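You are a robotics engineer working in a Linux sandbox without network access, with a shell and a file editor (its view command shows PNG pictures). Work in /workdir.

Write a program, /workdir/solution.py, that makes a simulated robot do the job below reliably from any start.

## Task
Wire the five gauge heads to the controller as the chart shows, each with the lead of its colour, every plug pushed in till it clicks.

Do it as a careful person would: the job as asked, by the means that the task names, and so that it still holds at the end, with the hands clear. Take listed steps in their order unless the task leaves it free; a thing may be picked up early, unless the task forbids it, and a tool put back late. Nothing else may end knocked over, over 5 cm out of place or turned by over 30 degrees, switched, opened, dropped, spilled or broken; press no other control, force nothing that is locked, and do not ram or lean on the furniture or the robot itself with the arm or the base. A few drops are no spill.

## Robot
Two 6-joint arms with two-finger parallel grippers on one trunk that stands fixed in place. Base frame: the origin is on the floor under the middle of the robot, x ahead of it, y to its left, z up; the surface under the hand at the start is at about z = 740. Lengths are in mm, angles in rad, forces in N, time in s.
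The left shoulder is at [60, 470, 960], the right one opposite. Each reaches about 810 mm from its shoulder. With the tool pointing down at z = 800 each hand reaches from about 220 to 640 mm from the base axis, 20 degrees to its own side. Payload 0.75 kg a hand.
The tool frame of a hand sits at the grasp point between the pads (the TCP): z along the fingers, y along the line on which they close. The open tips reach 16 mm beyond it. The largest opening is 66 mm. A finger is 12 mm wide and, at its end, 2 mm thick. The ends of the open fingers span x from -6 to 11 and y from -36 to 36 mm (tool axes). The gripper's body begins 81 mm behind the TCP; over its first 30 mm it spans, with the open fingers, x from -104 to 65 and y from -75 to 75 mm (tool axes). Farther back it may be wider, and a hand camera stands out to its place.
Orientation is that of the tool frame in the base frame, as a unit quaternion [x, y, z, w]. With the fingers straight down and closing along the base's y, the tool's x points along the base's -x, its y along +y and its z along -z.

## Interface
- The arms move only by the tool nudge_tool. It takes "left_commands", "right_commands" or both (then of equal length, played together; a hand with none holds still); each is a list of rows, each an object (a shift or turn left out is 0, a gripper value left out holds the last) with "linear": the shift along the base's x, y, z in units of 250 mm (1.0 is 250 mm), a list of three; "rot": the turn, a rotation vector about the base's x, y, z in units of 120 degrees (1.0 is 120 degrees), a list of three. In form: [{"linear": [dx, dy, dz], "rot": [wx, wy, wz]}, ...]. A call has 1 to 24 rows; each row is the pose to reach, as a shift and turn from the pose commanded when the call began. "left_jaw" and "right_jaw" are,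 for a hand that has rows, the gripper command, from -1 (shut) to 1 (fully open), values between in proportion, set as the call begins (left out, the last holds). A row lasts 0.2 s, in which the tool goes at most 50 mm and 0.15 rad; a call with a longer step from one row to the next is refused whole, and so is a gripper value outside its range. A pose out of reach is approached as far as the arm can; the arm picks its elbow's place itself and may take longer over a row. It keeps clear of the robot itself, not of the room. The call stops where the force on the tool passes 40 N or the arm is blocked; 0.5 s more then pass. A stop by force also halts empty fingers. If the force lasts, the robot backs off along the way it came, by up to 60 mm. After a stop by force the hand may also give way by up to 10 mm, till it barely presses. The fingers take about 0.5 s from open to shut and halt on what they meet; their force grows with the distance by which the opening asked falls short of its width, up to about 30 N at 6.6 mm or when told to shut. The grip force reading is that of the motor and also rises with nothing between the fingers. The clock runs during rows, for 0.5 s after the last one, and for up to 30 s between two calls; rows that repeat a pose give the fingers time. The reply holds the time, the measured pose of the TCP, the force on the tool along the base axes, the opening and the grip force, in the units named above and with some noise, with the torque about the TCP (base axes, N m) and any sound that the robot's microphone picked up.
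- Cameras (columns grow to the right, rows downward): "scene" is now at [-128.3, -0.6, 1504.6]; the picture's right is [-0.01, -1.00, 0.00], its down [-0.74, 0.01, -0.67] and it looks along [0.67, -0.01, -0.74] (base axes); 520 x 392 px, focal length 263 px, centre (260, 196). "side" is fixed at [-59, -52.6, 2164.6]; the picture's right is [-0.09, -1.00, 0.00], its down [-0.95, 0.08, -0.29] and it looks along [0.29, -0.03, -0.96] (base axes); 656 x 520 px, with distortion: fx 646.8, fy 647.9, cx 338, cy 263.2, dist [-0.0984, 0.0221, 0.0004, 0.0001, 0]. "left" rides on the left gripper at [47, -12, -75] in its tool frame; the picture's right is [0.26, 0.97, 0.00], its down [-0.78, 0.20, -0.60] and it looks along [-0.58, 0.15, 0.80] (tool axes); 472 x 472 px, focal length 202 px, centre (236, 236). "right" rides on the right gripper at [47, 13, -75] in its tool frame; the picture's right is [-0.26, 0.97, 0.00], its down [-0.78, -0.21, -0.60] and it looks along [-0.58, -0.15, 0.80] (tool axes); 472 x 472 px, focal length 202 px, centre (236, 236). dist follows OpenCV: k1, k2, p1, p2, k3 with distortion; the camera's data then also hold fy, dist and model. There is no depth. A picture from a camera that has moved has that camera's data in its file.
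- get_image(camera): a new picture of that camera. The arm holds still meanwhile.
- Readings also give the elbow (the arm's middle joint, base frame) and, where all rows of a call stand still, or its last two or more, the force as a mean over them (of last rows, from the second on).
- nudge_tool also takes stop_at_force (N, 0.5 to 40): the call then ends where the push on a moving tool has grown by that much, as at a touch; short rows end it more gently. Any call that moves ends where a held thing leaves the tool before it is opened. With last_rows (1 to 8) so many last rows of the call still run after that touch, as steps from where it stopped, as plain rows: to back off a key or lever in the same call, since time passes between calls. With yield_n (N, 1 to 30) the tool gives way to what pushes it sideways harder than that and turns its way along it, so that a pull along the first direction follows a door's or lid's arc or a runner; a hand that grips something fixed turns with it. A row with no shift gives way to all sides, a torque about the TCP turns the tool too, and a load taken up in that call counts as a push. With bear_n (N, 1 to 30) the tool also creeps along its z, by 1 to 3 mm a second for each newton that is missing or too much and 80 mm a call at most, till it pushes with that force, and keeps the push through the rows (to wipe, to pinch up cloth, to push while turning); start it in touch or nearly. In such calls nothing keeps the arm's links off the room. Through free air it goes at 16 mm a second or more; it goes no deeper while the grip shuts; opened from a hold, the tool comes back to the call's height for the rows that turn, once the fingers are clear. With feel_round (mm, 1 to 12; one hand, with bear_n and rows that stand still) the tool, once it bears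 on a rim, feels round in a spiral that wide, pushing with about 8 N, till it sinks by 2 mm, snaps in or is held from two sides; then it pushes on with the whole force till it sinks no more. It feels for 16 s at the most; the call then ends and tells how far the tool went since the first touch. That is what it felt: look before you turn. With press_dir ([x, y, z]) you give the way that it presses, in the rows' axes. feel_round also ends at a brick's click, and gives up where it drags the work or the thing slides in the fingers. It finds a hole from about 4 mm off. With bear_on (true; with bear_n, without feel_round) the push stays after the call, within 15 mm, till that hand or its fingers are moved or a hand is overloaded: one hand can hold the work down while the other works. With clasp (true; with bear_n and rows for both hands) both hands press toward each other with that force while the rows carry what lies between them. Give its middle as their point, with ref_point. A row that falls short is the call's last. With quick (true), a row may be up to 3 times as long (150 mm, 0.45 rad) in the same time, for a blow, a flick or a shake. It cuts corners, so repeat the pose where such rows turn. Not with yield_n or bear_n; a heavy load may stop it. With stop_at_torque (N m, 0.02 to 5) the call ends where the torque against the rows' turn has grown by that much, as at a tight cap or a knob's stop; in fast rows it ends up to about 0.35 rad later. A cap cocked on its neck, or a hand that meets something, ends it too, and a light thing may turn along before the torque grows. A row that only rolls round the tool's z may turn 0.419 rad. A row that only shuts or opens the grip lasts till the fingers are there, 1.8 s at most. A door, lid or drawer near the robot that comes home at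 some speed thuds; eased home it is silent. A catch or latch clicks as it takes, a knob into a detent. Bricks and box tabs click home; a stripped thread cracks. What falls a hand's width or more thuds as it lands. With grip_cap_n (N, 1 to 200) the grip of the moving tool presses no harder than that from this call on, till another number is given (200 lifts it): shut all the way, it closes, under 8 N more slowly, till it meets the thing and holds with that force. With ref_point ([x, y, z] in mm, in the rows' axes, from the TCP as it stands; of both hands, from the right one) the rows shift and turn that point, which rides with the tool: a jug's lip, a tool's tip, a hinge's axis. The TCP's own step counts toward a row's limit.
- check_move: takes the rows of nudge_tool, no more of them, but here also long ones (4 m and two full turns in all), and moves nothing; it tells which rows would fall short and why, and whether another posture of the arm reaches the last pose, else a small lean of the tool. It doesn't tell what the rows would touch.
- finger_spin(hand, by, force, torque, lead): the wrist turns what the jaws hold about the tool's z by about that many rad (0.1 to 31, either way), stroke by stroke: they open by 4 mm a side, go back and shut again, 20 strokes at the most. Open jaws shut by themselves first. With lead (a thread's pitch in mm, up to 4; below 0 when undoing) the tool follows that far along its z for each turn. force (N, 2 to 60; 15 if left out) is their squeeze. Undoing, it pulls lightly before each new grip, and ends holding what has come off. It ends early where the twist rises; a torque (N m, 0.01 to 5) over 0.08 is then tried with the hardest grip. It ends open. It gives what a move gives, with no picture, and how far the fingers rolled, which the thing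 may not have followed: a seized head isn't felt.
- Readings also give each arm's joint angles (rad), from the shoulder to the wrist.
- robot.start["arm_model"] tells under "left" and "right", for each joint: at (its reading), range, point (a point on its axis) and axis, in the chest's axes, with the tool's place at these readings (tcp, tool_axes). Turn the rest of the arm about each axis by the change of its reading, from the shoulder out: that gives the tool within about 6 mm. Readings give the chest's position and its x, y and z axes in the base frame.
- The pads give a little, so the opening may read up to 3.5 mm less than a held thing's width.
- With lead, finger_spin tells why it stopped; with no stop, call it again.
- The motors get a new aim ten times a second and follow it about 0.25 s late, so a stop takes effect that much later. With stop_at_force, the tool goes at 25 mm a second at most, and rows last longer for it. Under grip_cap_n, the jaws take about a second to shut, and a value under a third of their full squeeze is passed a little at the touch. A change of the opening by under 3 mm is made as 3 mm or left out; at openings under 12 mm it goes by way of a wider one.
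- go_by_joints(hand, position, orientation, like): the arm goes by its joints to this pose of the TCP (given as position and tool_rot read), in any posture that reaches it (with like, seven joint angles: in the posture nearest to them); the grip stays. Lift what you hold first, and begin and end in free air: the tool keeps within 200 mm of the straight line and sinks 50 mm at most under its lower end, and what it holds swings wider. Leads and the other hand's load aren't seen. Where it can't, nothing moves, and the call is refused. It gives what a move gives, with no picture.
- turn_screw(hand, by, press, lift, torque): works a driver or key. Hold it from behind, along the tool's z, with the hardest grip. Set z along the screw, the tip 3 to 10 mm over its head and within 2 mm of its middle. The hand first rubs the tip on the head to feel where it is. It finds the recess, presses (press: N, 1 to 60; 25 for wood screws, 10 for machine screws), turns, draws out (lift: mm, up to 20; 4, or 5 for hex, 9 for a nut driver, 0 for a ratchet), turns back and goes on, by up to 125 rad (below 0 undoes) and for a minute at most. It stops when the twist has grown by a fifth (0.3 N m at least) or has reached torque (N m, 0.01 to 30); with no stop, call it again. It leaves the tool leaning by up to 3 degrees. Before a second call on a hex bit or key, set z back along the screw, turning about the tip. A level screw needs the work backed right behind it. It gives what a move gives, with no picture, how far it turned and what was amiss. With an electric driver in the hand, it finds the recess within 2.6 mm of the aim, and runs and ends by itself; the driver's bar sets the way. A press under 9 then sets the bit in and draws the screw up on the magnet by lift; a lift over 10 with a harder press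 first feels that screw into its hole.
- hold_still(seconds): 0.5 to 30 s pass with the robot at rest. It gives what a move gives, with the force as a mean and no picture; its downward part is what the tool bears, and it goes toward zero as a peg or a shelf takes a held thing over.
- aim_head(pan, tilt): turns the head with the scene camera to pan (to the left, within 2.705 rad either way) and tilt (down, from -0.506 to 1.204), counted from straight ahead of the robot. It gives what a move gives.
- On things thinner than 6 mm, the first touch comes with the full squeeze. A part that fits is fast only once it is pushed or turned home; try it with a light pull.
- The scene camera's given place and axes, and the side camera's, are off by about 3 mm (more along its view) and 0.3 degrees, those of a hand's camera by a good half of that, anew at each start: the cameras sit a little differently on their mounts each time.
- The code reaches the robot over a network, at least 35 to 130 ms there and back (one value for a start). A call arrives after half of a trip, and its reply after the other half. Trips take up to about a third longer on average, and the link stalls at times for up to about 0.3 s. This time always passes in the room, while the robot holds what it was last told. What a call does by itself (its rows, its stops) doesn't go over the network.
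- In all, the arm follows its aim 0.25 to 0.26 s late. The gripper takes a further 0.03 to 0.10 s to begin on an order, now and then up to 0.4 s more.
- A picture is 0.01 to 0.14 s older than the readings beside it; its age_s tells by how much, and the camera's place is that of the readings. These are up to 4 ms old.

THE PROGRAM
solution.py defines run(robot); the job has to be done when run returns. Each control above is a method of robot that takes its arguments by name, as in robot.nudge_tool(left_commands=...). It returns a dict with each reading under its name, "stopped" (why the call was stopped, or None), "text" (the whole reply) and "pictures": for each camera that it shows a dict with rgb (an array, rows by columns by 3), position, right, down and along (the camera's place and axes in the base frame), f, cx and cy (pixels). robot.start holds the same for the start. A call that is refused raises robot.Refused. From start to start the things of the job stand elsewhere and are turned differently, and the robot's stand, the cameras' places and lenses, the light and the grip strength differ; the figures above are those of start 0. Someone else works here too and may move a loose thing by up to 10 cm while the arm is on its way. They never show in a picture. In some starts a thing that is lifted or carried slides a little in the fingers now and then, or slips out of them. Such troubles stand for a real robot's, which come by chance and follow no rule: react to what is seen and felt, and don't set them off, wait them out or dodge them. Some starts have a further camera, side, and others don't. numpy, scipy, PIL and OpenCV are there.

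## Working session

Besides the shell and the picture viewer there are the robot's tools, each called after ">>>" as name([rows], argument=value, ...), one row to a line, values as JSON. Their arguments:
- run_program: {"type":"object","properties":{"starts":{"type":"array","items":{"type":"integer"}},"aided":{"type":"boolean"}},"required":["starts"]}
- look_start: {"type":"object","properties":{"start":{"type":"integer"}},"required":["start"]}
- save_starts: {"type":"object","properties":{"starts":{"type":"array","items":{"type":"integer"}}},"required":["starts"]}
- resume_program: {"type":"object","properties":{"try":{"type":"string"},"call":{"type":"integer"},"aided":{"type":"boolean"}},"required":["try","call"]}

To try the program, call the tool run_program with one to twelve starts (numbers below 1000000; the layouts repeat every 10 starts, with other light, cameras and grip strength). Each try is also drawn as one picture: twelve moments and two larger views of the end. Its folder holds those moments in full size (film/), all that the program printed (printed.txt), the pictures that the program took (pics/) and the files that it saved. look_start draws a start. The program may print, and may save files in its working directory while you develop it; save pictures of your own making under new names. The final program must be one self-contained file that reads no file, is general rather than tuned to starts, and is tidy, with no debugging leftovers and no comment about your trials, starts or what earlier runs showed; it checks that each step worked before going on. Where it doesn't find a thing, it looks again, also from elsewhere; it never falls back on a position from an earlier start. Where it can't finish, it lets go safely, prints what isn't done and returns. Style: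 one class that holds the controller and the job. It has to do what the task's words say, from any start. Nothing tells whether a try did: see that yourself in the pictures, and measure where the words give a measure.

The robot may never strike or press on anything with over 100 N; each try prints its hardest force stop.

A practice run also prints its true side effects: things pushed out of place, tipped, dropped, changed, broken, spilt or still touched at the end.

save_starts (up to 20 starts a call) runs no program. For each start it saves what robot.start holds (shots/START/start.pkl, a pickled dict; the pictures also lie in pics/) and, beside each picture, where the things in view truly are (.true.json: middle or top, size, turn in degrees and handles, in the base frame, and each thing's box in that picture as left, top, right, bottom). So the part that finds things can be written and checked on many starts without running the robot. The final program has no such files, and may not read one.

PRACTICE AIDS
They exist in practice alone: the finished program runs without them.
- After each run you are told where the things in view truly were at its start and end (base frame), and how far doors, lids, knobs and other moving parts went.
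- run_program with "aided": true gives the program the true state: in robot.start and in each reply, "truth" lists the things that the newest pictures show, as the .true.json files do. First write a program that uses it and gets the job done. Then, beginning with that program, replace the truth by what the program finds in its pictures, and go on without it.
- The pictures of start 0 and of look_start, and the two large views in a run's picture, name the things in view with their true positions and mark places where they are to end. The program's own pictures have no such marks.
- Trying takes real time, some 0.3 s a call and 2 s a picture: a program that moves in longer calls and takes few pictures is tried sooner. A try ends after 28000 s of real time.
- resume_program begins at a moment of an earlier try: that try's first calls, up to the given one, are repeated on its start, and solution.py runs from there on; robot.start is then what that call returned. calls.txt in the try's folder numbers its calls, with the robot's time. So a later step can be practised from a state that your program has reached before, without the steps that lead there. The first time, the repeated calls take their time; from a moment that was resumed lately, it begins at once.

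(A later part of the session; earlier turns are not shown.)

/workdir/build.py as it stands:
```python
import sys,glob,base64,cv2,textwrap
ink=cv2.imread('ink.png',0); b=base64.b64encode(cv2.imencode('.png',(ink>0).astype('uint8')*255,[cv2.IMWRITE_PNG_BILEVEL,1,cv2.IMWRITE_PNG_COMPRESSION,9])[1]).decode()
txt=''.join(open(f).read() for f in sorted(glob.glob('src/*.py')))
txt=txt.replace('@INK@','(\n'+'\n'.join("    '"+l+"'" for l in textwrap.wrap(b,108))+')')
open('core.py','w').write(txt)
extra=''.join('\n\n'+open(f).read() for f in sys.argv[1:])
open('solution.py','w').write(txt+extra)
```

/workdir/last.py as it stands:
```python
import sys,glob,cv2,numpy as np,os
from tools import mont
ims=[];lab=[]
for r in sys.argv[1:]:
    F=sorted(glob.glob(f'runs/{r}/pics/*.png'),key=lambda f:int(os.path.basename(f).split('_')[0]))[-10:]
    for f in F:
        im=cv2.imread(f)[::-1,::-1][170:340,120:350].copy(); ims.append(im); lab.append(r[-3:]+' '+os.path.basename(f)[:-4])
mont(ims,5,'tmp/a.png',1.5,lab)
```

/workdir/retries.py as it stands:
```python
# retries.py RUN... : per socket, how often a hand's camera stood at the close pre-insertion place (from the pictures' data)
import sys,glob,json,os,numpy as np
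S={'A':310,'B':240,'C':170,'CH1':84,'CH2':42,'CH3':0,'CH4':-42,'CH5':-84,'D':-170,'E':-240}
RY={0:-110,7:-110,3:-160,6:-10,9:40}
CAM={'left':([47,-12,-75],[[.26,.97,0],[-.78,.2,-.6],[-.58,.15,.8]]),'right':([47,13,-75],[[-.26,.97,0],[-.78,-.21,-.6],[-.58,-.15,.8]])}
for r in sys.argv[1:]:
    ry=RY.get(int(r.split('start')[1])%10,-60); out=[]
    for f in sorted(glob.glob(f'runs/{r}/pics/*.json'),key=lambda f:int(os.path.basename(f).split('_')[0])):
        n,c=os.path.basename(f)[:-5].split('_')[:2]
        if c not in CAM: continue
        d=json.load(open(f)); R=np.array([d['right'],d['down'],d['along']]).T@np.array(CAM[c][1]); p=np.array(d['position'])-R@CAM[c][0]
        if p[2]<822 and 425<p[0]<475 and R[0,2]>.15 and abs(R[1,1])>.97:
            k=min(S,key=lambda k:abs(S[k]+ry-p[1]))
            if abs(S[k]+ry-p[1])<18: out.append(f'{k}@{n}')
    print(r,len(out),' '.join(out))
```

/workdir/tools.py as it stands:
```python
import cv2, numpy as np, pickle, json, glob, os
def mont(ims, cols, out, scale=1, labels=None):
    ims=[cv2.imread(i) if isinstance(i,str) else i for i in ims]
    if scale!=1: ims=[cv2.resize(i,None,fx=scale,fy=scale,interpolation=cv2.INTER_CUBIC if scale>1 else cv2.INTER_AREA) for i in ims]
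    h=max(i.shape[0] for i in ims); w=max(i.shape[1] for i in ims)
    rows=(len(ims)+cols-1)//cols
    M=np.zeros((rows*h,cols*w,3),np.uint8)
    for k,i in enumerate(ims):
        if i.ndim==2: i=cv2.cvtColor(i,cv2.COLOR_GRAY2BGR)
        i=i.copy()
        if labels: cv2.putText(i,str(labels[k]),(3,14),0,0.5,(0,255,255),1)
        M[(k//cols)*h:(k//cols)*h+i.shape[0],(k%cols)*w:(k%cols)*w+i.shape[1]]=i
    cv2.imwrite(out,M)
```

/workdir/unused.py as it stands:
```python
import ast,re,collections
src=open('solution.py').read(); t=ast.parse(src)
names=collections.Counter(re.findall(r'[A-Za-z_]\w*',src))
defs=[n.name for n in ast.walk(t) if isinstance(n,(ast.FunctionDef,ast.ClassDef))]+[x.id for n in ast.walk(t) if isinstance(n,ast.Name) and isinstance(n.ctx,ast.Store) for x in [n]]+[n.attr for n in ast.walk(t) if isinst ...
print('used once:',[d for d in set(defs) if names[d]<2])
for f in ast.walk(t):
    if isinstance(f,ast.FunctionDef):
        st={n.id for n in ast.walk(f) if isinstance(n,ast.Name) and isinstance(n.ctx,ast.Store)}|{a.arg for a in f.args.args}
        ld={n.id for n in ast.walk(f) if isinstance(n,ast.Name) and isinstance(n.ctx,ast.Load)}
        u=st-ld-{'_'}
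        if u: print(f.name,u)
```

```bash
cd /workdir && grep -c "HEARD" runs/039*/log.txt | tr '\n' ' '; grep -h HEARD runs/039*/log.txt | head; python build.py && awk 'length>120' solution.py | wc -l && python unused.py && grep -cE "truth|open\(|imwrite|imread|pickle" solution.py; cp solution.py tmp/solution_040.py; cp -r src tmp/src_040; diff tmp/solution_038.py solution.py
```

```text
runs/039_start36238/log.txt:0 runs/039_start45258/log.txt:0 runs/039_start46268/log.txt:0 runs/039_start47278/log.txt:0 runs/039_start48288/log.txt:0 runs/039_start49298/log.txt:0 runs/039_start50318/log.txt:0 runs/039_start51328/log.txt:0 runs/039_start52338/log.txt:0 runs/039_start53348/log.txt:0 0
used once: ['__init__']
swing {'self'}
lookout {'self'}
0
803c803
<         total, count = np.zeros((3, 5, 5)), np.zeros((3, 5, 5))
---
>         picks = np.full((3, 5), -1)
811c811
<                 legible = evidence.max(2, keepdims=True) > 0.7
---
>                 legible, read = evidence.max(2) > 0.7, evidence.argmax(2)
814,817c814,818
<                 place, total, count = found, total + evidence * legible, count + legible
<                 scores = total / np.maximum(count, 1)
<                 picks = scores.argmax(2)
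<                 if scores.max(2).min() > 0.7 and (np.sort(picks) == np.arange(5)).all():
---
>                 # A picture that contradicts the earlier ones in several places makes them void.
>                 if (legible & (picks >= 0) & (read != picks)).sum() > 1:
>                     picks[:] = -1
>                 place, picks = found, np.where(legible, read, picks)
>                 if (np.sort(picks) == np.arange(5)).all():
1202,1203c1203,1207
<         """Whether a plug can be taken to a pose without tugging at a lead that is caught in the fingers."""
<         return self.way_round(plug.tether, pose) <= max(TAUT, self.way_round(plug.tether, plug.pose))
---
>         """Whether taking a plug to a pose uses at most half the slack to either side of a lead pinched with it."""
>         if not plug.tether:
>             return True
>         stretch = max(1.03, (1 + TAUT / self.way_round(plug.tether, plug.pose)) / 2)
>         return all(self.way_round([name], pose) <= stretch * self.way_round([name], plug.pose) for name in plug.tether)
```

>>> run_program(starts=[410,411,412,413,414,415,416,417,418,419,423,428])

```text
start 410: the program ran to its end; ended at 964 s after 796 calls; force stops 7, the hardest at 40 N; side effects: none; picture: runs/040_start410/film.png
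truly, at the start (base frame, mm): red gauge lead middle [399.0, -229.0, 743.0]; red gauge plug middle [351.0, 44.0, 747.0], turned 10.0 degrees; red gauge plug middle [448.0, -501.0, 747.0], turned -170.0 degrees; blue gauge lead middle [239.0, -144.0, 743.0]; blue gauge plug middle [224.0, 132.0, 747.0], turned 3.0 degrees; blue gauge plug middle [254.0, -421.0, 747.0], turned -177.0 degrees; yellow gauge lead middle [427.0, -234.0, 746.0]; yellow gauge plug middle [235.0, -250.0, 750.0], turned 134.0 degrees; yellow gauge plug middle [527.0, -442.0, 747.0], turned -173.0 degrees; green gauge lead middle [456.0, -19.0, 743.0]; green gauge plug middle [452.0, 256.0, 747.0], turned 5.0 degrees; green gauge plug middle [456.0, -295.0, 747.0], turned -176.0 degrees; white gauge lead middle [288.0, 23.0, 743.0]; white gauge plug middle [287.0, 299.0, 747.0], turned 0.0 degrees; white gauge plug middle [288.0, -254.0, 747.0], turned -180.0 degrees
truly, at the end (base frame, mm): red gauge lead middle [379.0, 47.0, 760.0]; red gauge plug middle [502.0, 200.0, 795.0], turned -90.0 degrees; red gauge plug middle [502.0, -68.0, 795.0], turned -90.0 degrees; blue gauge lead middle [372.0, -9.0, 769.0]; blue gauge plug middle [502.0, 130.0, 795.0], turned -90.0 degrees; blue gauge plug middle [502.0, -152.0, 795.0], turned -90.0 degrees; yellow gauge lead middle [361.0, 2.0, 764.0]; yellow gauge plug middle [502.0, 60.0, 795.0], turned -90.0 degrees; yellow gauge plug middle [502.0, -26.0, 795.0], turned -90.0 degrees; green gauge lead middle [393.0, -171.0, 764.0]; green gauge plug middle [502.0, -194.0, 795.0], turned -91.0 degrees; green gauge plug middle [502.0, -280.0, 795.0], turned -90.0 degrees; white gauge lead middle [367.0, -232.0, 765.0]; white gauge plug middle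 [502.0, -110.0, 795.0], turned -90.0 degrees; white gauge plug middle [502.0, -350.0, 795.0], turned -90.0 degrees; box file middle [756.0, 520.0, 920.0], turned -90.0 degrees
All ten plugs are home.

start 411: the program ran to its end; ended at 971 s after 760 calls; force stops 0; side effects: none; picture: runs/040_start411/film.png
truly, at the start (base frame, mm): red gauge lead middle [399.0, -153.0, 743.0]; red gauge plug middle [350.0, 118.0, 747.0], turned 13.0 degrees; red gauge plug middle [434.0, -427.0, 747.0], turned -171.0 degrees; blue gauge lead middle [299.0, -175.0, 743.0]; blue gauge plug middle [307.0, 98.0, 747.0], turned -15.0 degrees; blue gauge plug middle [332.0, -449.0, 747.0], turned -172.0 degrees; yellow gauge lead middle [490.0, -142.0, 743.0]; yellow gauge plug middle [445.0, 131.0, 747.0], turned 9.0 degrees; yellow gauge plug middle [535.0, -415.0, 747.0], turned -171.0 degrees; green gauge lead middle [391.0, -7.0, 743.0]; green gauge plug middle [411.0, 262.0, 747.0], turned 10.0 degrees; green gauge plug middle [357.0, -280.0, 747.0], turned 179.0 degrees; white gauge lead middle [264.0, 63.0, 743.0]; white gauge plug middle [216.0, 334.0, 747.0], turned 10.0 degrees; white gauge plug middle [310.0, -207.0, 747.0], turned -178.0 degrees
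truly, at the end (base frame, mm): red gauge lead middle [379.0, 94.0, 760.0]; red gauge plug middle [502.0, 250.0, 795.0], turned -89.0 degrees; red gauge plug middle [502.0, -18.0, 795.0], turned -90.0 degrees; blue gauge lead middle [372.0, 39.0, 767.0]; blue gauge plug middle [502.0, 180.0, 795.0], turned -90.0 degrees; blue gauge plug middle [503.0, -102.0, 795.0], turned -90.0 degrees; yellow gauge lead middle [396.0, 141.0, 769.0]; yellow gauge plug middle [502.0, 111.0, 795.0], turned -91.0 degrees; yellow gauge plug middle [502.0, 24.0, 795.0], turned -90.0 degrees; green gauge lead middle [388.0, -124.0, 767.0]; green gauge plug middle [502.0, -144.0, 795.0], turned -90.0 degrees; green gauge plug middle [502.0, -230.0, 795.0], turned -90.0 degrees; white gauge lead middle [367.0, -182.0, 767.0]; white gauge plug middle [502.0, -60.0, 795.0], turned -90.0 degrees; white gauge plug middle [502.0, -300.0, 796.0], turned -90.0 degrees; box file middle [756.0, 570.0, 920.0], turned -90.0 degrees
All ten plugs are home.

start 412: the program ran to its end; ended at 893 s after 714 calls; force stops 2, the hardest at 40 N; side effects: none; picture: runs/040_start412/film.png
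truly, at the start (base frame, mm): red gauge lead middle [342.0, -136.0, 744.0]; red gauge plug middle [343.0, 139.0, 747.0], turned 1.0 degrees; red gauge plug middle [351.0, -411.0, 747.0], turned -178.0 degrees; blue gauge lead middle [225.0, -98.0, 743.0]; blue gauge plug middle [205.0, 178.0, 747.0], turned 4.0 degrees; blue gauge plug middle [245.0, -374.0, 747.0], turned -176.0 degrees; yellow gauge lead middle [452.0, -117.0, 743.0]; yellow gauge plug middle [429.0, 158.0, 747.0], turned 5.0 degrees; yellow gauge plug middle [475.0, -393.0, 747.0], turned -175.0 degrees; green gauge lead middle [358.0, -18.0, 744.0]; green gauge plug middle [352.0, 257.0, 747.0], turned 4.0 degrees; green gauge plug middle [370.0, -293.0, 747.0], turned -175.0 degrees; white gauge lead middle [290.0, -135.0, 743.0]; white gauge plug middle [289.0, 141.0, 747.0], turned 0.0 degrees; white gauge plug middle [291.0, -412.0, 747.0], turned -180.0 degrees
truly, at the end (base frame, mm): red gauge lead middle [372.0, 107.0, 765.0]; red gauge plug middle [502.0, 250.0, 795.0], turned -90.0 degrees; red gauge plug middle [502.0, -18.0, 795.0], turned -91.0 degrees; blue gauge lead middle [372.0, 41.0, 769.0]; blue gauge plug middle [502.0, 180.0, 795.0], turned -90.0 degrees; blue gauge plug middle [502.0, -102.0, 795.0], turned -90.0 degrees; yellow gauge lead middle [366.0, 96.0, 764.0]; yellow gauge plug middle [503.0, 110.0, 795.0], turned -90.0 degrees; yellow gauge plug middle [502.0, 24.0, 795.0], turned -90.0 degrees; green gauge lead middle [399.0, -115.0, 768.0]; green gauge plug middle [502.0, -144.0, 795.0], turned -90.0 degrees; green gauge plug middle [502.0, -230.0, 795.0], turned -90.0 degrees; white gauge lead middle [367.0, -177.0, 764.0]; white gauge plug middle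 [502.0, -60.0, 795.0], turned -90.0 degrees; white gauge plug middle [502.0, -300.0, 795.0], turned -90.0 degrees; box file middle [756.0, 570.0, 920.0], turned -90.0 degrees
All ten plugs are home.

start 413: the program ran to its end; ended at 870 s after 744 calls; force stops 10, the hardest at 40 N; side effects: none; picture: runs/040_start413/film.png
truly, at the start (base frame, mm): red gauge lead middle [464.0, -275.0, 743.0]; red gauge plug middle [492.0, 0.0, 747.0], turned -6.0 degrees; red gauge plug middle [436.0, -550.0, 747.0], turned 174.0 degrees; blue gauge lead middle [261.0, -186.0, 743.0]; blue gauge plug middle [245.0, 90.0, 747.0], turned 3.0 degrees; blue gauge plug middle [276.0, -462.0, 747.0], turned -177.0 degrees; yellow gauge lead middle [436.0, -164.0, 743.0]; yellow gauge plug middle [456.0, 112.0, 747.0], turned -4.0 degrees; yellow gauge plug middle [416.0, -439.0, 747.0], turned 176.0 degrees; green gauge lead middle [359.0, -87.0, 743.0]; green gauge plug middle [326.0, 188.0, 747.0], turned 7.0 degrees; green gauge plug middle [393.0, -361.0, 747.0], turned -173.0 degrees; white gauge lead middle [339.0, -48.0, 744.0]; white gauge plug middle [405.0, 217.0, 747.0], turned -5.0 degrees; white gauge plug middle [290.0, -317.0, 747.0], turned 176.0 degrees
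truly, at the end (base frame, mm): red gauge lead middle [379.0, -10.0, 765.0]; red gauge plug middle [503.0, 150.0, 795.0], turned -90.0 degrees; red gauge plug middle [502.0, -118.0, 795.0], turned -90.0 degrees; blue gauge lead middle [372.0, -59.0, 766.0]; blue gauge plug middle [503.0, 80.0, 795.0], turned -90.0 degrees; blue gauge plug middle [502.0, -202.0, 795.0], turned -90.0 degrees; yellow gauge lead middle [385.0, -66.0, 765.0]; yellow gauge plug middle [502.0, 10.0, 795.0], turned -90.0 degrees; yellow gauge plug middle [502.0, -76.0, 795.0], turned -90.0 degrees; green gauge lead middle [363.0, -267.0, 763.0]; green gauge plug middle [502.0, -244.0, 795.0], turned -90.0 degrees; green gauge plug middle [502.0, -330.0, 795.0], turned -90.0 degrees; white gauge lead middle [367.0, -282.0, 767.0]; white gauge plug middle [502.0, -160.0, 795.0], turned -90.0 degrees; white gauge plug middle [502.0, -400.0, 795.0], turned -90.0 degrees; box file middle [756.0, 470.0, 920.0], turned -90.0 degrees
All ten plugs are home.

start 414: the program ran to its end; ended at 768 s after 653 calls; force stops 2, the hardest at 40 N; side effects: none; picture: runs/040_start414/film.png
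truly, at the start (base frame, mm): red gauge lead middle [338.0, 20.0, 743.0]; red gauge plug middle [345.0, 297.0, 747.0], turned -1.0 degrees; red gauge plug middle [331.0, -256.0, 747.0], turned 179.0 degrees; blue gauge lead middle [233.0, -123.0, 743.0]; blue gauge plug middle [282.0, 145.0, 747.0], turned -11.0 degrees; blue gauge plug middle [231.0, -395.0, 747.0], turned -177.0 degrees; yellow gauge lead middle [393.0, -131.0, 743.0]; yellow gauge plug middle [395.0, 144.0, 747.0], turned 5.0 degrees; yellow gauge plug middle [367.0, -406.0, 747.0], turned 174.0 degrees; green gauge lead middle [442.0, 31.0, 743.0]; green gauge plug middle [408.0, 305.0, 747.0], turned 6.0 degrees; green gauge plug middle [474.0, -244.0, 747.0], turned -173.0 degrees; white gauge lead middle [247.0, 32.0, 743.0]; white gauge plug middle [245.0, 305.0, 747.0], turned -1.0 degrees; white gauge plug middle [265.0, -239.0, 747.0], turned 176.0 degrees
truly, at the end (base frame, mm): red gauge lead middle [370.0, 113.0, 767.0]; red gauge plug middle [503.0, 250.0, 795.0], turned -90.0 degrees; red gauge plug middle [502.0, -18.0, 795.0], turned -90.0 degrees; blue gauge lead middle [372.0, 41.0, 767.0]; blue gauge plug middle [502.0, 180.0, 795.0], turned -90.0 degrees; blue gauge plug middle [502.0, -102.0, 795.0], turned -90.0 degrees; yellow gauge lead middle [372.0, 110.0, 765.0]; yellow gauge plug middle [503.0, 110.0, 795.0], turned -90.0 degrees; yellow gauge plug middle [502.0, 24.0, 795.0], turned -90.0 degrees; green gauge lead middle [365.0, -216.0, 766.0]; green gauge plug middle [502.0, -144.0, 795.0], turned -90.0 degrees; green gauge plug middle [502.0, -230.0, 795.0], turned -90.0 degrees; white gauge lead middle [367.0, -183.0, 768.0]; white gauge plug middle [502.0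, -60.0, 795.0], turned -91.0 degrees; white gauge plug middle [502.0, -300.0, 795.0], turned -90.0 degrees; box file middle [756.0, 570.0, 920.0], turned -90.0 degrees
All ten plugs are home.

start 415: the program ran to its end; ended at 950 s after 731 calls; force stops 1, the hardest at 40 N; side effects: none; picture: runs/040_start415/film.png
truly, at the start (base frame, mm): red gauge lead middle [365.0, -101.0, 743.0]; red gauge plug middle [357.0, 176.0, 747.0], turned 2.0 degrees; red gauge plug middle [374.0, -378.0, 747.0], turned -179.0 degrees; blue gauge lead middle [268.0, -88.0, 743.0]; blue gauge plug middle [263.0, 187.0, 747.0], turned 3.0 degrees; blue gauge plug middle [290.0, -362.0, 747.0], turned -175.0 degrees; yellow gauge lead middle [478.0, 45.0, 743.0]; yellow gauge plug middle [467.0, 321.0, 747.0], turned 2.0 degrees; yellow gauge plug middle [490.0, -231.0, 747.0], turned -178.0 degrees; green gauge lead middle [401.0, 23.0, 743.0]; green gauge plug middle [414.0, 298.0, 747.0], turned -3.0 degrees; green gauge plug middle [396.0, -253.0, 747.0], turned 179.0 degrees; white gauge lead middle [326.0, -4.0, 743.0]; white gauge plug middle [346.0, 270.0, 747.0], turned -12.0 degrees; white gauge plug middle [266.0, -267.0, 747.0], turned 152.0 degrees
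truly, at the end (base frame, mm): red gauge lead middle [398.0, 69.0, 765.0]; red gauge plug middle [502.0, 250.0, 795.0], turned -90.0 degrees; red gauge plug middle [502.0, -19.0, 795.0], turned -88.0 degrees; blue gauge lead middle [373.0, 41.0, 766.0]; blue gauge plug middle [502.0, 180.0, 795.0], turned -90.0 degrees; blue gauge plug middle [503.0, -102.0, 795.0], turned -90.0 degrees; yellow gauge lead middle [382.0, 13.0, 767.0]; yellow gauge plug middle [502.0, 110.0, 795.0], turned -90.0 degrees; yellow gauge plug middle [502.0, 24.0, 795.0], turned -88.0 degrees; green gauge lead middle [361.0, -187.0, 766.0]; green gauge plug middle [502.0, -144.0, 795.0], turned -90.0 degrees; green gauge plug middle [503.0, -230.0, 795.0], turned -90.0 degrees; white gauge lead middle [369.0, -173.0, 763.0]; white gauge plug middle [502.0, -60.0, 795.0], turned -91.0 degrees; white gauge plug middle [502.0, -300.0, 795.0], turned -90.0 degrees; box file middle [756.0, 570.0, 920.0], turned -90.0 degrees
All ten plugs are home.

start 416: the program ran to its end; ended at 967 s after 750 calls; force stops 1, the hardest at 40 N; side effects: none; picture: runs/040_start416/film.png
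truly, at the start (base frame, mm): red gauge lead middle [343.0, 113.0, 743.0]; red gauge plug middle [337.0, 389.0, 747.0], turned 1.0 degrees; red gauge plug middle [350.0, -164.0, 747.0], turned -179.0 degrees; blue gauge lead middle [236.0, -53.0, 743.0]; blue gauge plug middle [222.0, 223.0, 747.0], turned 0.0 degrees; blue gauge plug middle [253.0, -328.0, 747.0], turned -176.0 degrees; yellow gauge lead middle [464.0, -98.0, 743.0]; yellow gauge plug middle [437.0, 177.0, 747.0], turned 6.0 degrees; yellow gauge plug middle [486.0, -374.0, 747.0], turned -175.0 degrees; green gauge lead middle [449.0, -32.0, 743.0]; green gauge plug middle [496.0, 235.0, 747.0], turned 3.0 degrees; green gauge plug middle [407.0, -302.0, 747.0], turned 175.0 degrees; white gauge lead middle [213.0, 4.0, 743.0]; white gauge plug middle [264.0, 272.0, 747.0], turned -8.0 degrees; white gauge plug middle [213.0, -266.0, 747.0], turned -170.0 degrees
truly, at the end (base frame, mm): red gauge lead middle [370.0, 164.0, 767.0]; red gauge plug middle [503.0, 300.0, 795.0], turned -90.0 degrees; red gauge plug middle [502.0, 32.0, 795.0], turned -90.0 degrees; blue gauge lead middle [372.0, 91.0, 769.0]; blue gauge plug middle [503.0, 230.0, 795.0], turned -90.0 degrees; blue gauge plug middle [503.0, -52.0, 795.0], turned -90.0 degrees; yellow gauge lead middle [363.0, 134.0, 763.0]; yellow gauge plug middle [503.0, 160.0, 795.0], turned -90.0 degrees; yellow gauge plug middle [503.0, 74.0, 795.0], turned -90.0 degrees; green gauge lead middle [385.0, -191.0, 760.0]; green gauge plug middle [502.0, -94.0, 795.0], turned -90.0 degrees; green gauge plug middle [502.0, -180.0, 795.0], turned -91.0 degrees; white gauge lead middle [367.0, -132.0, 765.0]; white gauge plug middle [503.0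, -10.0, 795.0], turned -90.0 degrees; white gauge plug middle [502.0, -250.0, 796.0], turned -90.0 degrees; box file middle [756.0, 620.0, 920.0], turned -90.0 degrees
All ten plugs are home.

start 417: the program ran to its end; ended at 800 s after 662 calls; force stops 3, the hardest at 40 N; side effects: none; picture: runs/040_start417/film.png
truly, at the start (base frame, mm): red gauge lead middle [342.0, -139.0, 743.0]; red gauge plug middle [308.0, 135.0, 748.0], turned 14.0 degrees; red gauge plug middle [359.0, -416.0, 747.0], turned -176.0 degrees; blue gauge lead middle [297.0, 30.0, 744.0]; blue gauge plug middle [361.0, 298.0, 747.0], turned -10.0 degrees; blue gauge plug middle [253.0, -240.0, 747.0], turned -178.0 degrees; yellow gauge lead middle [469.0, -127.0, 743.0]; yellow gauge plug middle [393.0, 139.0, 747.0], turned 18.0 degrees; yellow gauge plug middle [530.0, -396.0, 747.0], turned -169.0 degrees; green gauge lead middle [425.0, -14.0, 743.0]; green gauge plug middle [442.0, 261.0, 747.0], turned 1.0 degrees; green gauge plug middle [405.0, -289.0, 747.0], turned 176.0 degrees; white gauge lead middle [279.0, -16.0, 743.0]; white gauge plug middle [272.0, 254.0, 747.0], turned -8.0 degrees; white gauge plug middle [320.0, -283.0, 747.0], turned 178.0 degrees
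truly, at the end (base frame, mm): red gauge lead middle [378.0, 45.0, 761.0]; red gauge plug middle [502.0, 200.0, 795.0], turned -89.0 degrees; red gauge plug middle [503.0, -68.0, 795.0], turned -90.0 degrees; blue gauge lead middle [372.0, -12.0, 766.0]; blue gauge plug middle [503.0, 130.0, 795.0], turned -90.0 degrees; blue gauge plug middle [502.0, -152.0, 795.0], turned -90.0 degrees; yellow gauge lead middle [377.0, -35.0, 766.0]; yellow gauge plug middle [502.0, 60.0, 795.0], turned -90.0 degrees; yellow gauge plug middle [502.0, -26.0, 795.0], turned -90.0 degrees; green gauge lead middle [391.0, -177.0, 765.0]; green gauge plug middle [502.0, -194.0, 795.0], turned -90.0 degrees; green gauge plug middle [502.0, -280.0, 795.0], turned -90.0 degrees; white gauge lead middle [378.0, -198.0, 770.0]; white gauge plug middle [502.0, -110.0, 795.0], turned -90.0 degrees; white gauge plug middle [502.0, -350.0, 795.0], turned -91.0 degrees; box file middle [756.0, 520.0, 920.0], turned -90.0 degrees
All ten plugs are home.

start 418: the program ran to its end; ended at 887 s after 730 calls; force stops 2, the hardest at 40 N; side effects: none; picture: runs/040_start418/film.png
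truly, at the start (base frame, mm): red gauge lead middle [415.0, -61.0, 748.0]; red gauge plug middle [470.0, 206.0, 747.0], turned -1.0 degrees; red gauge plug middle [336.0, -326.0, 749.0], turned 166.0 degrees; blue gauge lead middle [264.0, -78.0, 744.0]; blue gauge plug middle [306.0, 194.0, 747.0], turned -6.0 degrees; blue gauge plug middle [254.0, -351.0, 747.0], turned -175.0 degrees; yellow gauge lead middle [424.0, 50.0, 743.0]; yellow gauge plug middle [420.0, 325.0, 747.0], turned 0.0 degrees; yellow gauge plug middle [426.0, -224.0, 747.0], turned 174.0 degrees; green gauge lead middle [356.0, 55.0, 743.0]; green gauge plug middle [354.0, 332.0, 747.0], turned 0.0 degrees; green gauge plug middle [356.0, -222.0, 747.0], turned 179.0 degrees; white gauge lead middle [270.0, -54.0, 743.0]; white gauge plug middle [267.0, 218.0, 747.0], turned -5.0 degrees; white gauge plug middle [291.0, -325.0, 747.0], turned 175.0 degrees
truly, at the end (base frame, mm): red gauge lead middle [371.0, 116.0, 764.0]; red gauge plug middle [502.0, 250.0, 795.0], turned -90.0 degrees; red gauge plug middle [503.0, -18.0, 795.0], turned -90.0 degrees; blue gauge lead middle [373.0, 41.0, 766.0]; blue gauge plug middle [502.0, 180.0, 795.0], turned -90.0 degrees; blue gauge plug middle [502.0, -102.0, 795.0], turned -90.0 degrees; yellow gauge lead middle [436.0, 137.0, 757.0]; yellow gauge plug middle [503.0, 110.0, 795.0], turned -90.0 degrees; yellow gauge plug middle [502.0, 24.0, 795.0], turned -90.0 degrees; green gauge lead middle [360.0, -179.0, 764.0]; green gauge plug middle [502.0, -144.0, 795.0], turned -90.0 degrees; green gauge plug middle [502.0, -230.0, 795.0], turned -90.0 degrees; white gauge lead middle [366.0, -183.0, 768.0]; white gauge plug middle [502.0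, -60.0, 795.0], turned -90.0 degrees; white gauge plug middle [502.0, -300.0, 795.0], turned -90.0 degrees; box file middle [756.0, 570.0, 920.0], turned -90.0 degrees
All ten plugs are home.

start 419: the program ran to its end; ended at 780 s after 634 calls; force stops 4, the hardest at 40 N; side effects: none; picture: runs/040_start419/film.png
truly, at the start (base frame, mm): red gauge lead middle [341.0, 160.0, 743.0]; red gauge plug middle [345.0, 437.0, 747.0], turned -3.0 degrees; red gauge plug middle [338.0, -116.0, 747.0], turned 179.0 degrees; blue gauge lead middle [216.0, 44.0, 743.0]; blue gauge plug middle [207.0, 321.0, 747.0], turned 2.0 degrees; blue gauge plug middle [225.0, -232.0, 747.0], turned -178.0 degrees; yellow gauge lead middle [469.0, 102.0, 743.0]; yellow gauge plug middle [451.0, 378.0, 747.0], turned 4.0 degrees; yellow gauge plug middle [487.0, -173.0, 747.0], turned -176.0 degrees; green gauge lead middle [363.0, 74.0, 743.0]; green gauge plug middle [357.0, 350.0, 747.0], turned 1.0 degrees; green gauge plug middle [369.0, -202.0, 747.0], turned -179.0 degrees; white gauge lead middle [259.0, 145.0, 743.0]; white gauge plug middle [230.0, 420.0, 747.0], turned 6.0 degrees; white gauge plug middle [288.0, -130.0, 747.0], turned -174.0 degrees
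truly, at the end (base frame, mm): red gauge lead middle [371.0, 213.0, 765.0]; red gauge plug middle [503.0, 350.0, 795.0], turned -90.0 degrees; red gauge plug middle [502.0, 82.0, 795.0], turned -90.0 degrees; blue gauge lead middle [371.0, 140.0, 771.0]; blue gauge plug middle [502.0, 280.0, 795.0], turned -89.0 degrees; blue gauge plug middle [502.0, -2.0, 795.0], turned -90.0 degrees; yellow gauge lead middle [360.0, 171.0, 765.0]; yellow gauge plug middle [503.0, 210.0, 795.0], turned -90.0 degrees; yellow gauge plug middle [502.0, 124.0, 795.0], turned -89.0 degrees; green gauge lead middle [362.0, -106.0, 765.0]; green gauge plug middle [502.0, -44.0, 795.0], turned -90.0 degrees; green gauge plug middle [502.0, -130.0, 795.0], turned -90.0 degrees; white gauge lead middle [366.0, -83.0, 768.0]; white gauge plug middle [502.0, 40.0, 795.0], turned -90.0 degrees; white gauge plug middle [502.0, -200.0, 795.0], turned -91.0 degrees; clipboard middle [716.0, -500.0, 749.0], turned -95.0 degrees
All ten plugs are home.

start 423: the program ran to its end; ended at 848 s after 692 calls; force stops 0; side effects: none; picture: runs/040_start423/film.png
truly, at the start (base frame, mm): red gauge lead middle [464.0, -275.0, 743.0]; red gauge plug middle [492.0, 0.0, 747.0], turned -6.0 degrees; red gauge plug middle [436.0, -550.0, 747.0], turned 174.0 degrees; blue gauge lead middle [261.0, -186.0, 743.0]; blue gauge plug middle [245.0, 90.0, 747.0], turned 3.0 degrees; blue gauge plug middle [276.0, -462.0, 747.0], turned -177.0 degrees; yellow gauge lead middle [436.0, -164.0, 743.0]; yellow gauge plug middle [456.0, 112.0, 747.0], turned -4.0 degrees; yellow gauge plug middle [416.0, -439.0, 747.0], turned 176.0 degrees; green gauge lead middle [359.0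, -87.0, 743.0]; green gauge plug middle [326.0, 188.0, 747.0], turned 7.0 degrees; green gauge plug middle [393.0, -361.0, 747.0], turned -173.0 degrees; white gauge lead middle [339.0, -48.0, 744.0]; white gauge plug middle [405.0, 217.0, 747.0], turned -5.0 degrees; white gauge plug middle [290.0, -317.0, 747.0], turned 176.0 degrees; wiring chart middle [763.0, -80.0, 873.0], turned -90.0 degrees
truly, at the end (base frame, mm): red gauge lead middle [372.0, 12.0, 764.0]; red gauge plug middle [502.0, 150.0, 795.0], turned -90.0 degrees; red gauge plug middle [502.0, -118.0, 795.0], turned -90.0 degrees; blue gauge lead middle [371.0, -60.0, 769.0]; blue gauge plug middle [502.0, 80.0, 795.0], turned -89.0 degrees; blue gauge plug middle [502.0, -202.0, 795.0], turned -90.0 degrees; yellow gauge lead middle [369.0, -3.0, 762.0]; yellow gauge plug middle [502.0, 10.0, 795.0], turned -90.0 degrees; yellow gauge plug middle [502.0, -76.0, 795.0], turned -90.0 degrees; green gauge lead middle [360.0, -278.0, 766.0]; green gauge plug middle [502.0, -244.0, 795.0], turned -90.0 degrees; green gauge plug middle [502.0, -330.0, 795.0], turned -90.0 degrees; white gauge lead middle [367.0, -282.0, 764.0]; white gauge plug middle [502.0, -160.0, 795.0], turned -90.0 degrees; white gauge plug middle [502.0, -400.0, 795.0], turned -90.0 degrees; box file middle [756.0, 470.0, 920.0], turned -90.0 degrees
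All ten plugs are home.

start 428: the program ran to its end; ended at 1053 s after 811 calls; force stops 5, the hardest at 40 N; side effects: none; picture: runs/040_start428/film.png
truly, at the start (base frame, mm): red gauge lead middle [415.0, -61.0, 748.0]; red gauge plug middle [470.0, 206.0, 747.0], turned -1.0 degrees; red gauge plug middle [336.0, -326.0, 749.0], turned 166.0 degrees; blue gauge lead middle [264.0, -77.0, 744.0]; blue gauge plug middle [305.0, 194.0, 747.0], turned -6.0 degrees; blue gauge plug middle [255.0, -351.0, 747.0], turned -175.0 degrees; yellow gauge lead middle [424.0, 50.0, 743.0]; yellow gauge plug middle [420.0, 325.0, 747.0], turned 0.0 degrees; yellow gauge plug middle [426.0, -224.0, 747.0], turned 174.0 degrees; green gauge lead middle [356.0, 55.0, 743.0]; green gauge plug middle [354.0, 332.0, 747.0], turned 0.0 degrees; green gauge plug middle [356.0, -222.0, 747.0], turned 179.0 degrees; white gauge lead middle [270.0, -54.0, 743.0]; white gauge plug middle [267.0, 218.0, 747.0], turned -5.0 degrees; white gauge plug middle [291.0, -325.0, 747.0], turned 175.0 degrees; wiring chart middle [744.0, 26.0, 873.0], turned -86.0 degrees
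truly, at the end (base frame, mm): red gauge lead middle [370.0, 119.0, 766.0]; red gauge plug middle [502.0, 249.0, 794.0], turned -87.0 degrees; red gauge plug middle [503.0, -18.0, 795.0], turned -90.0 degrees; blue gauge lead middle [372.0, 43.0, 768.0]; blue gauge plug middle [502.0, 180.0, 795.0], turned -90.0 degrees; blue gauge plug middle [502.0, -102.0, 795.0], turned -91.0 degrees; yellow gauge lead middle [374.0, 102.0, 766.0]; yellow gauge plug middle [502.0, 110.0, 795.0], turned -90.0 degrees; yellow gauge plug middle [502.0, 24.0, 795.0], turned -90.0 degrees; green gauge lead middle [360.0, -183.0, 763.0]; green gauge plug middle [502.0, -144.0, 795.0], turned -90.0 degrees; green gauge plug middle [502.0, -230.0, 795.0], turned -90.0 degrees; white gauge lead middle [366.0, -183.0, 768.0]; white gauge plug middle [503.0, -60.0, 795.0], turned -90.0 degrees; white gauge plug middle [502.0, -300.0, 795.0], turned -90.0 degrees; box file middle [756.0, 570.0, 920.0], turned -90.0 degrees
All ten plugs are home.
```

```bash
cd /workdir && python last.py 040_start413 040_start415 040_start428 && python retries.py $(ls runs | grep ^040) | cut -c5- ; cmp solution.py runs/040_start428/solution.py && echo "solution.py is the tested file"
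```

```text
start410 13 CH1@047 C@227 CH1@302 CH1@353 CH5@399 D@442 A@489 CH2@535 E@587 CH3@633 B@681 B@745 CH4@793
start411 11 CH1@024 CH1@239 C@286 CH5@335 D@401 A@449 CH2@496 B@548 CH4@602 E@650 CH3@700
start412 9 CH1@024 CH1@205 C@253 D@352 A@422 CH2@479 CH3@527 E@572 B@646
start413 12 C@024 C@201 C@229 CH1@331 A@383 CH2@430 D@480 CH5@526 E@574 CH3@624 B@673 CH4@720
start414 11 CH1@024 CH5@211 D@260 CH1@308 C@354 A@405 CH2@455 B@508 CH4@552 E@602 CH3@647
start415 12 CH1@024 CH2@047 CH1@206 C@257 CH5@306 D@350 A@403 CH2@452 CH3@593 E@640 B@685 CH4@728
start416 12 CH2@024 CH3@047 CH5@209 D@256 CH1@346 C@392 CH2@441 A@491 E@543 CH3@614 B@664 CH4@710
start417 12 CH1@043 C@153 CH1@221 CH1@257 CH5@304 D@350 A@404 CH2@458 E@517 CH3@564 CH4@613 B@656
start418 12 CH1@024 CH2@047 CH1@208 C@256 CH5@337 D@380 A@439 CH2@489 B@543 CH4@590 E@640 CH3@687
start419 11 CH3@021 CH1@176 C@223 CH5@277 D@327 CH2@380 A@426 E@481 CH3@526 B@575 CH4@627
start423 12 C@024 C@198 CH1@237 C@283 A@335 CH2@380 D@429 CH5@479 E@527 CH3@574 B@620 CH4@666
start428 11 CH1@024 CH2@047 CH1@235 C@288 D@385 A@541 CH2@587 B@644 CH4@692 E@746 CH3@791
solution.py is the tested file
```

View /workdir/tmp/a.png

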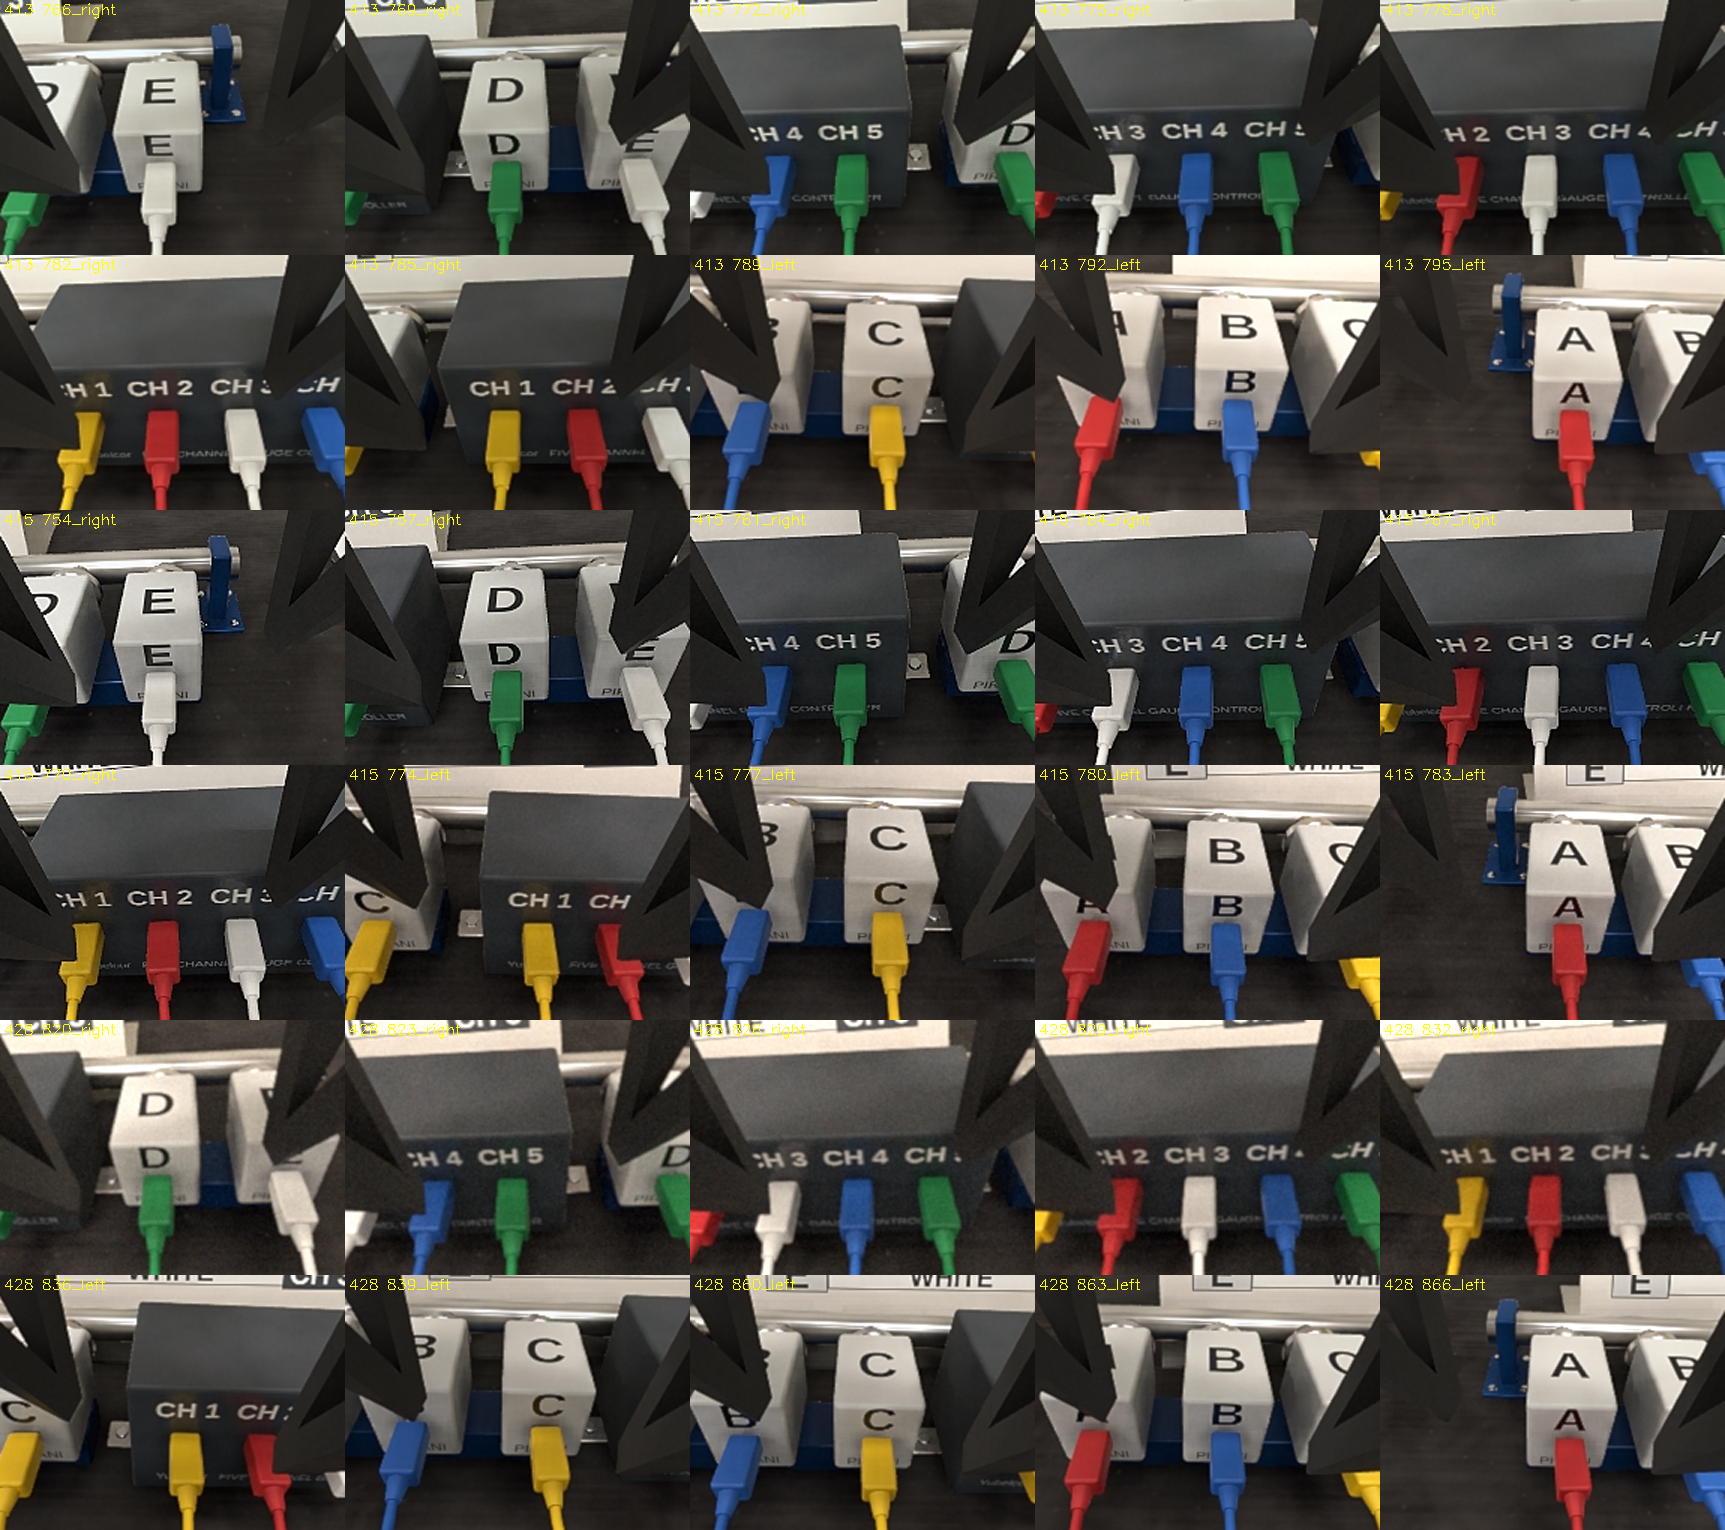

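```bash
cd /workdir && python - <<'E'
import glob,os,cv2
from tools import mont
ims=[];lab=[]
for r,a,b in (('423',186,283),('410',298,353),('410',670,745),('413',196,232),('417',216,258)):
    F=[f for f in sorted(glob.glob(f'runs/040_start{r}/pics/*.png'),key=lambda f:int(os.path.basename(f).split('_')[0])) if a<=int(os.path.basename(f).split('_')[0])<=b]
    for f in F:
        ims.append(cv2.imread(f)[::-1,::-1][150:400,110:360].copy()); lab.append(r+' '+os.path.basename(f)[:5])
print(len(ims)); mont(ims,8,'tmp/a.png',.95,lab)
E
```

```text
39
```

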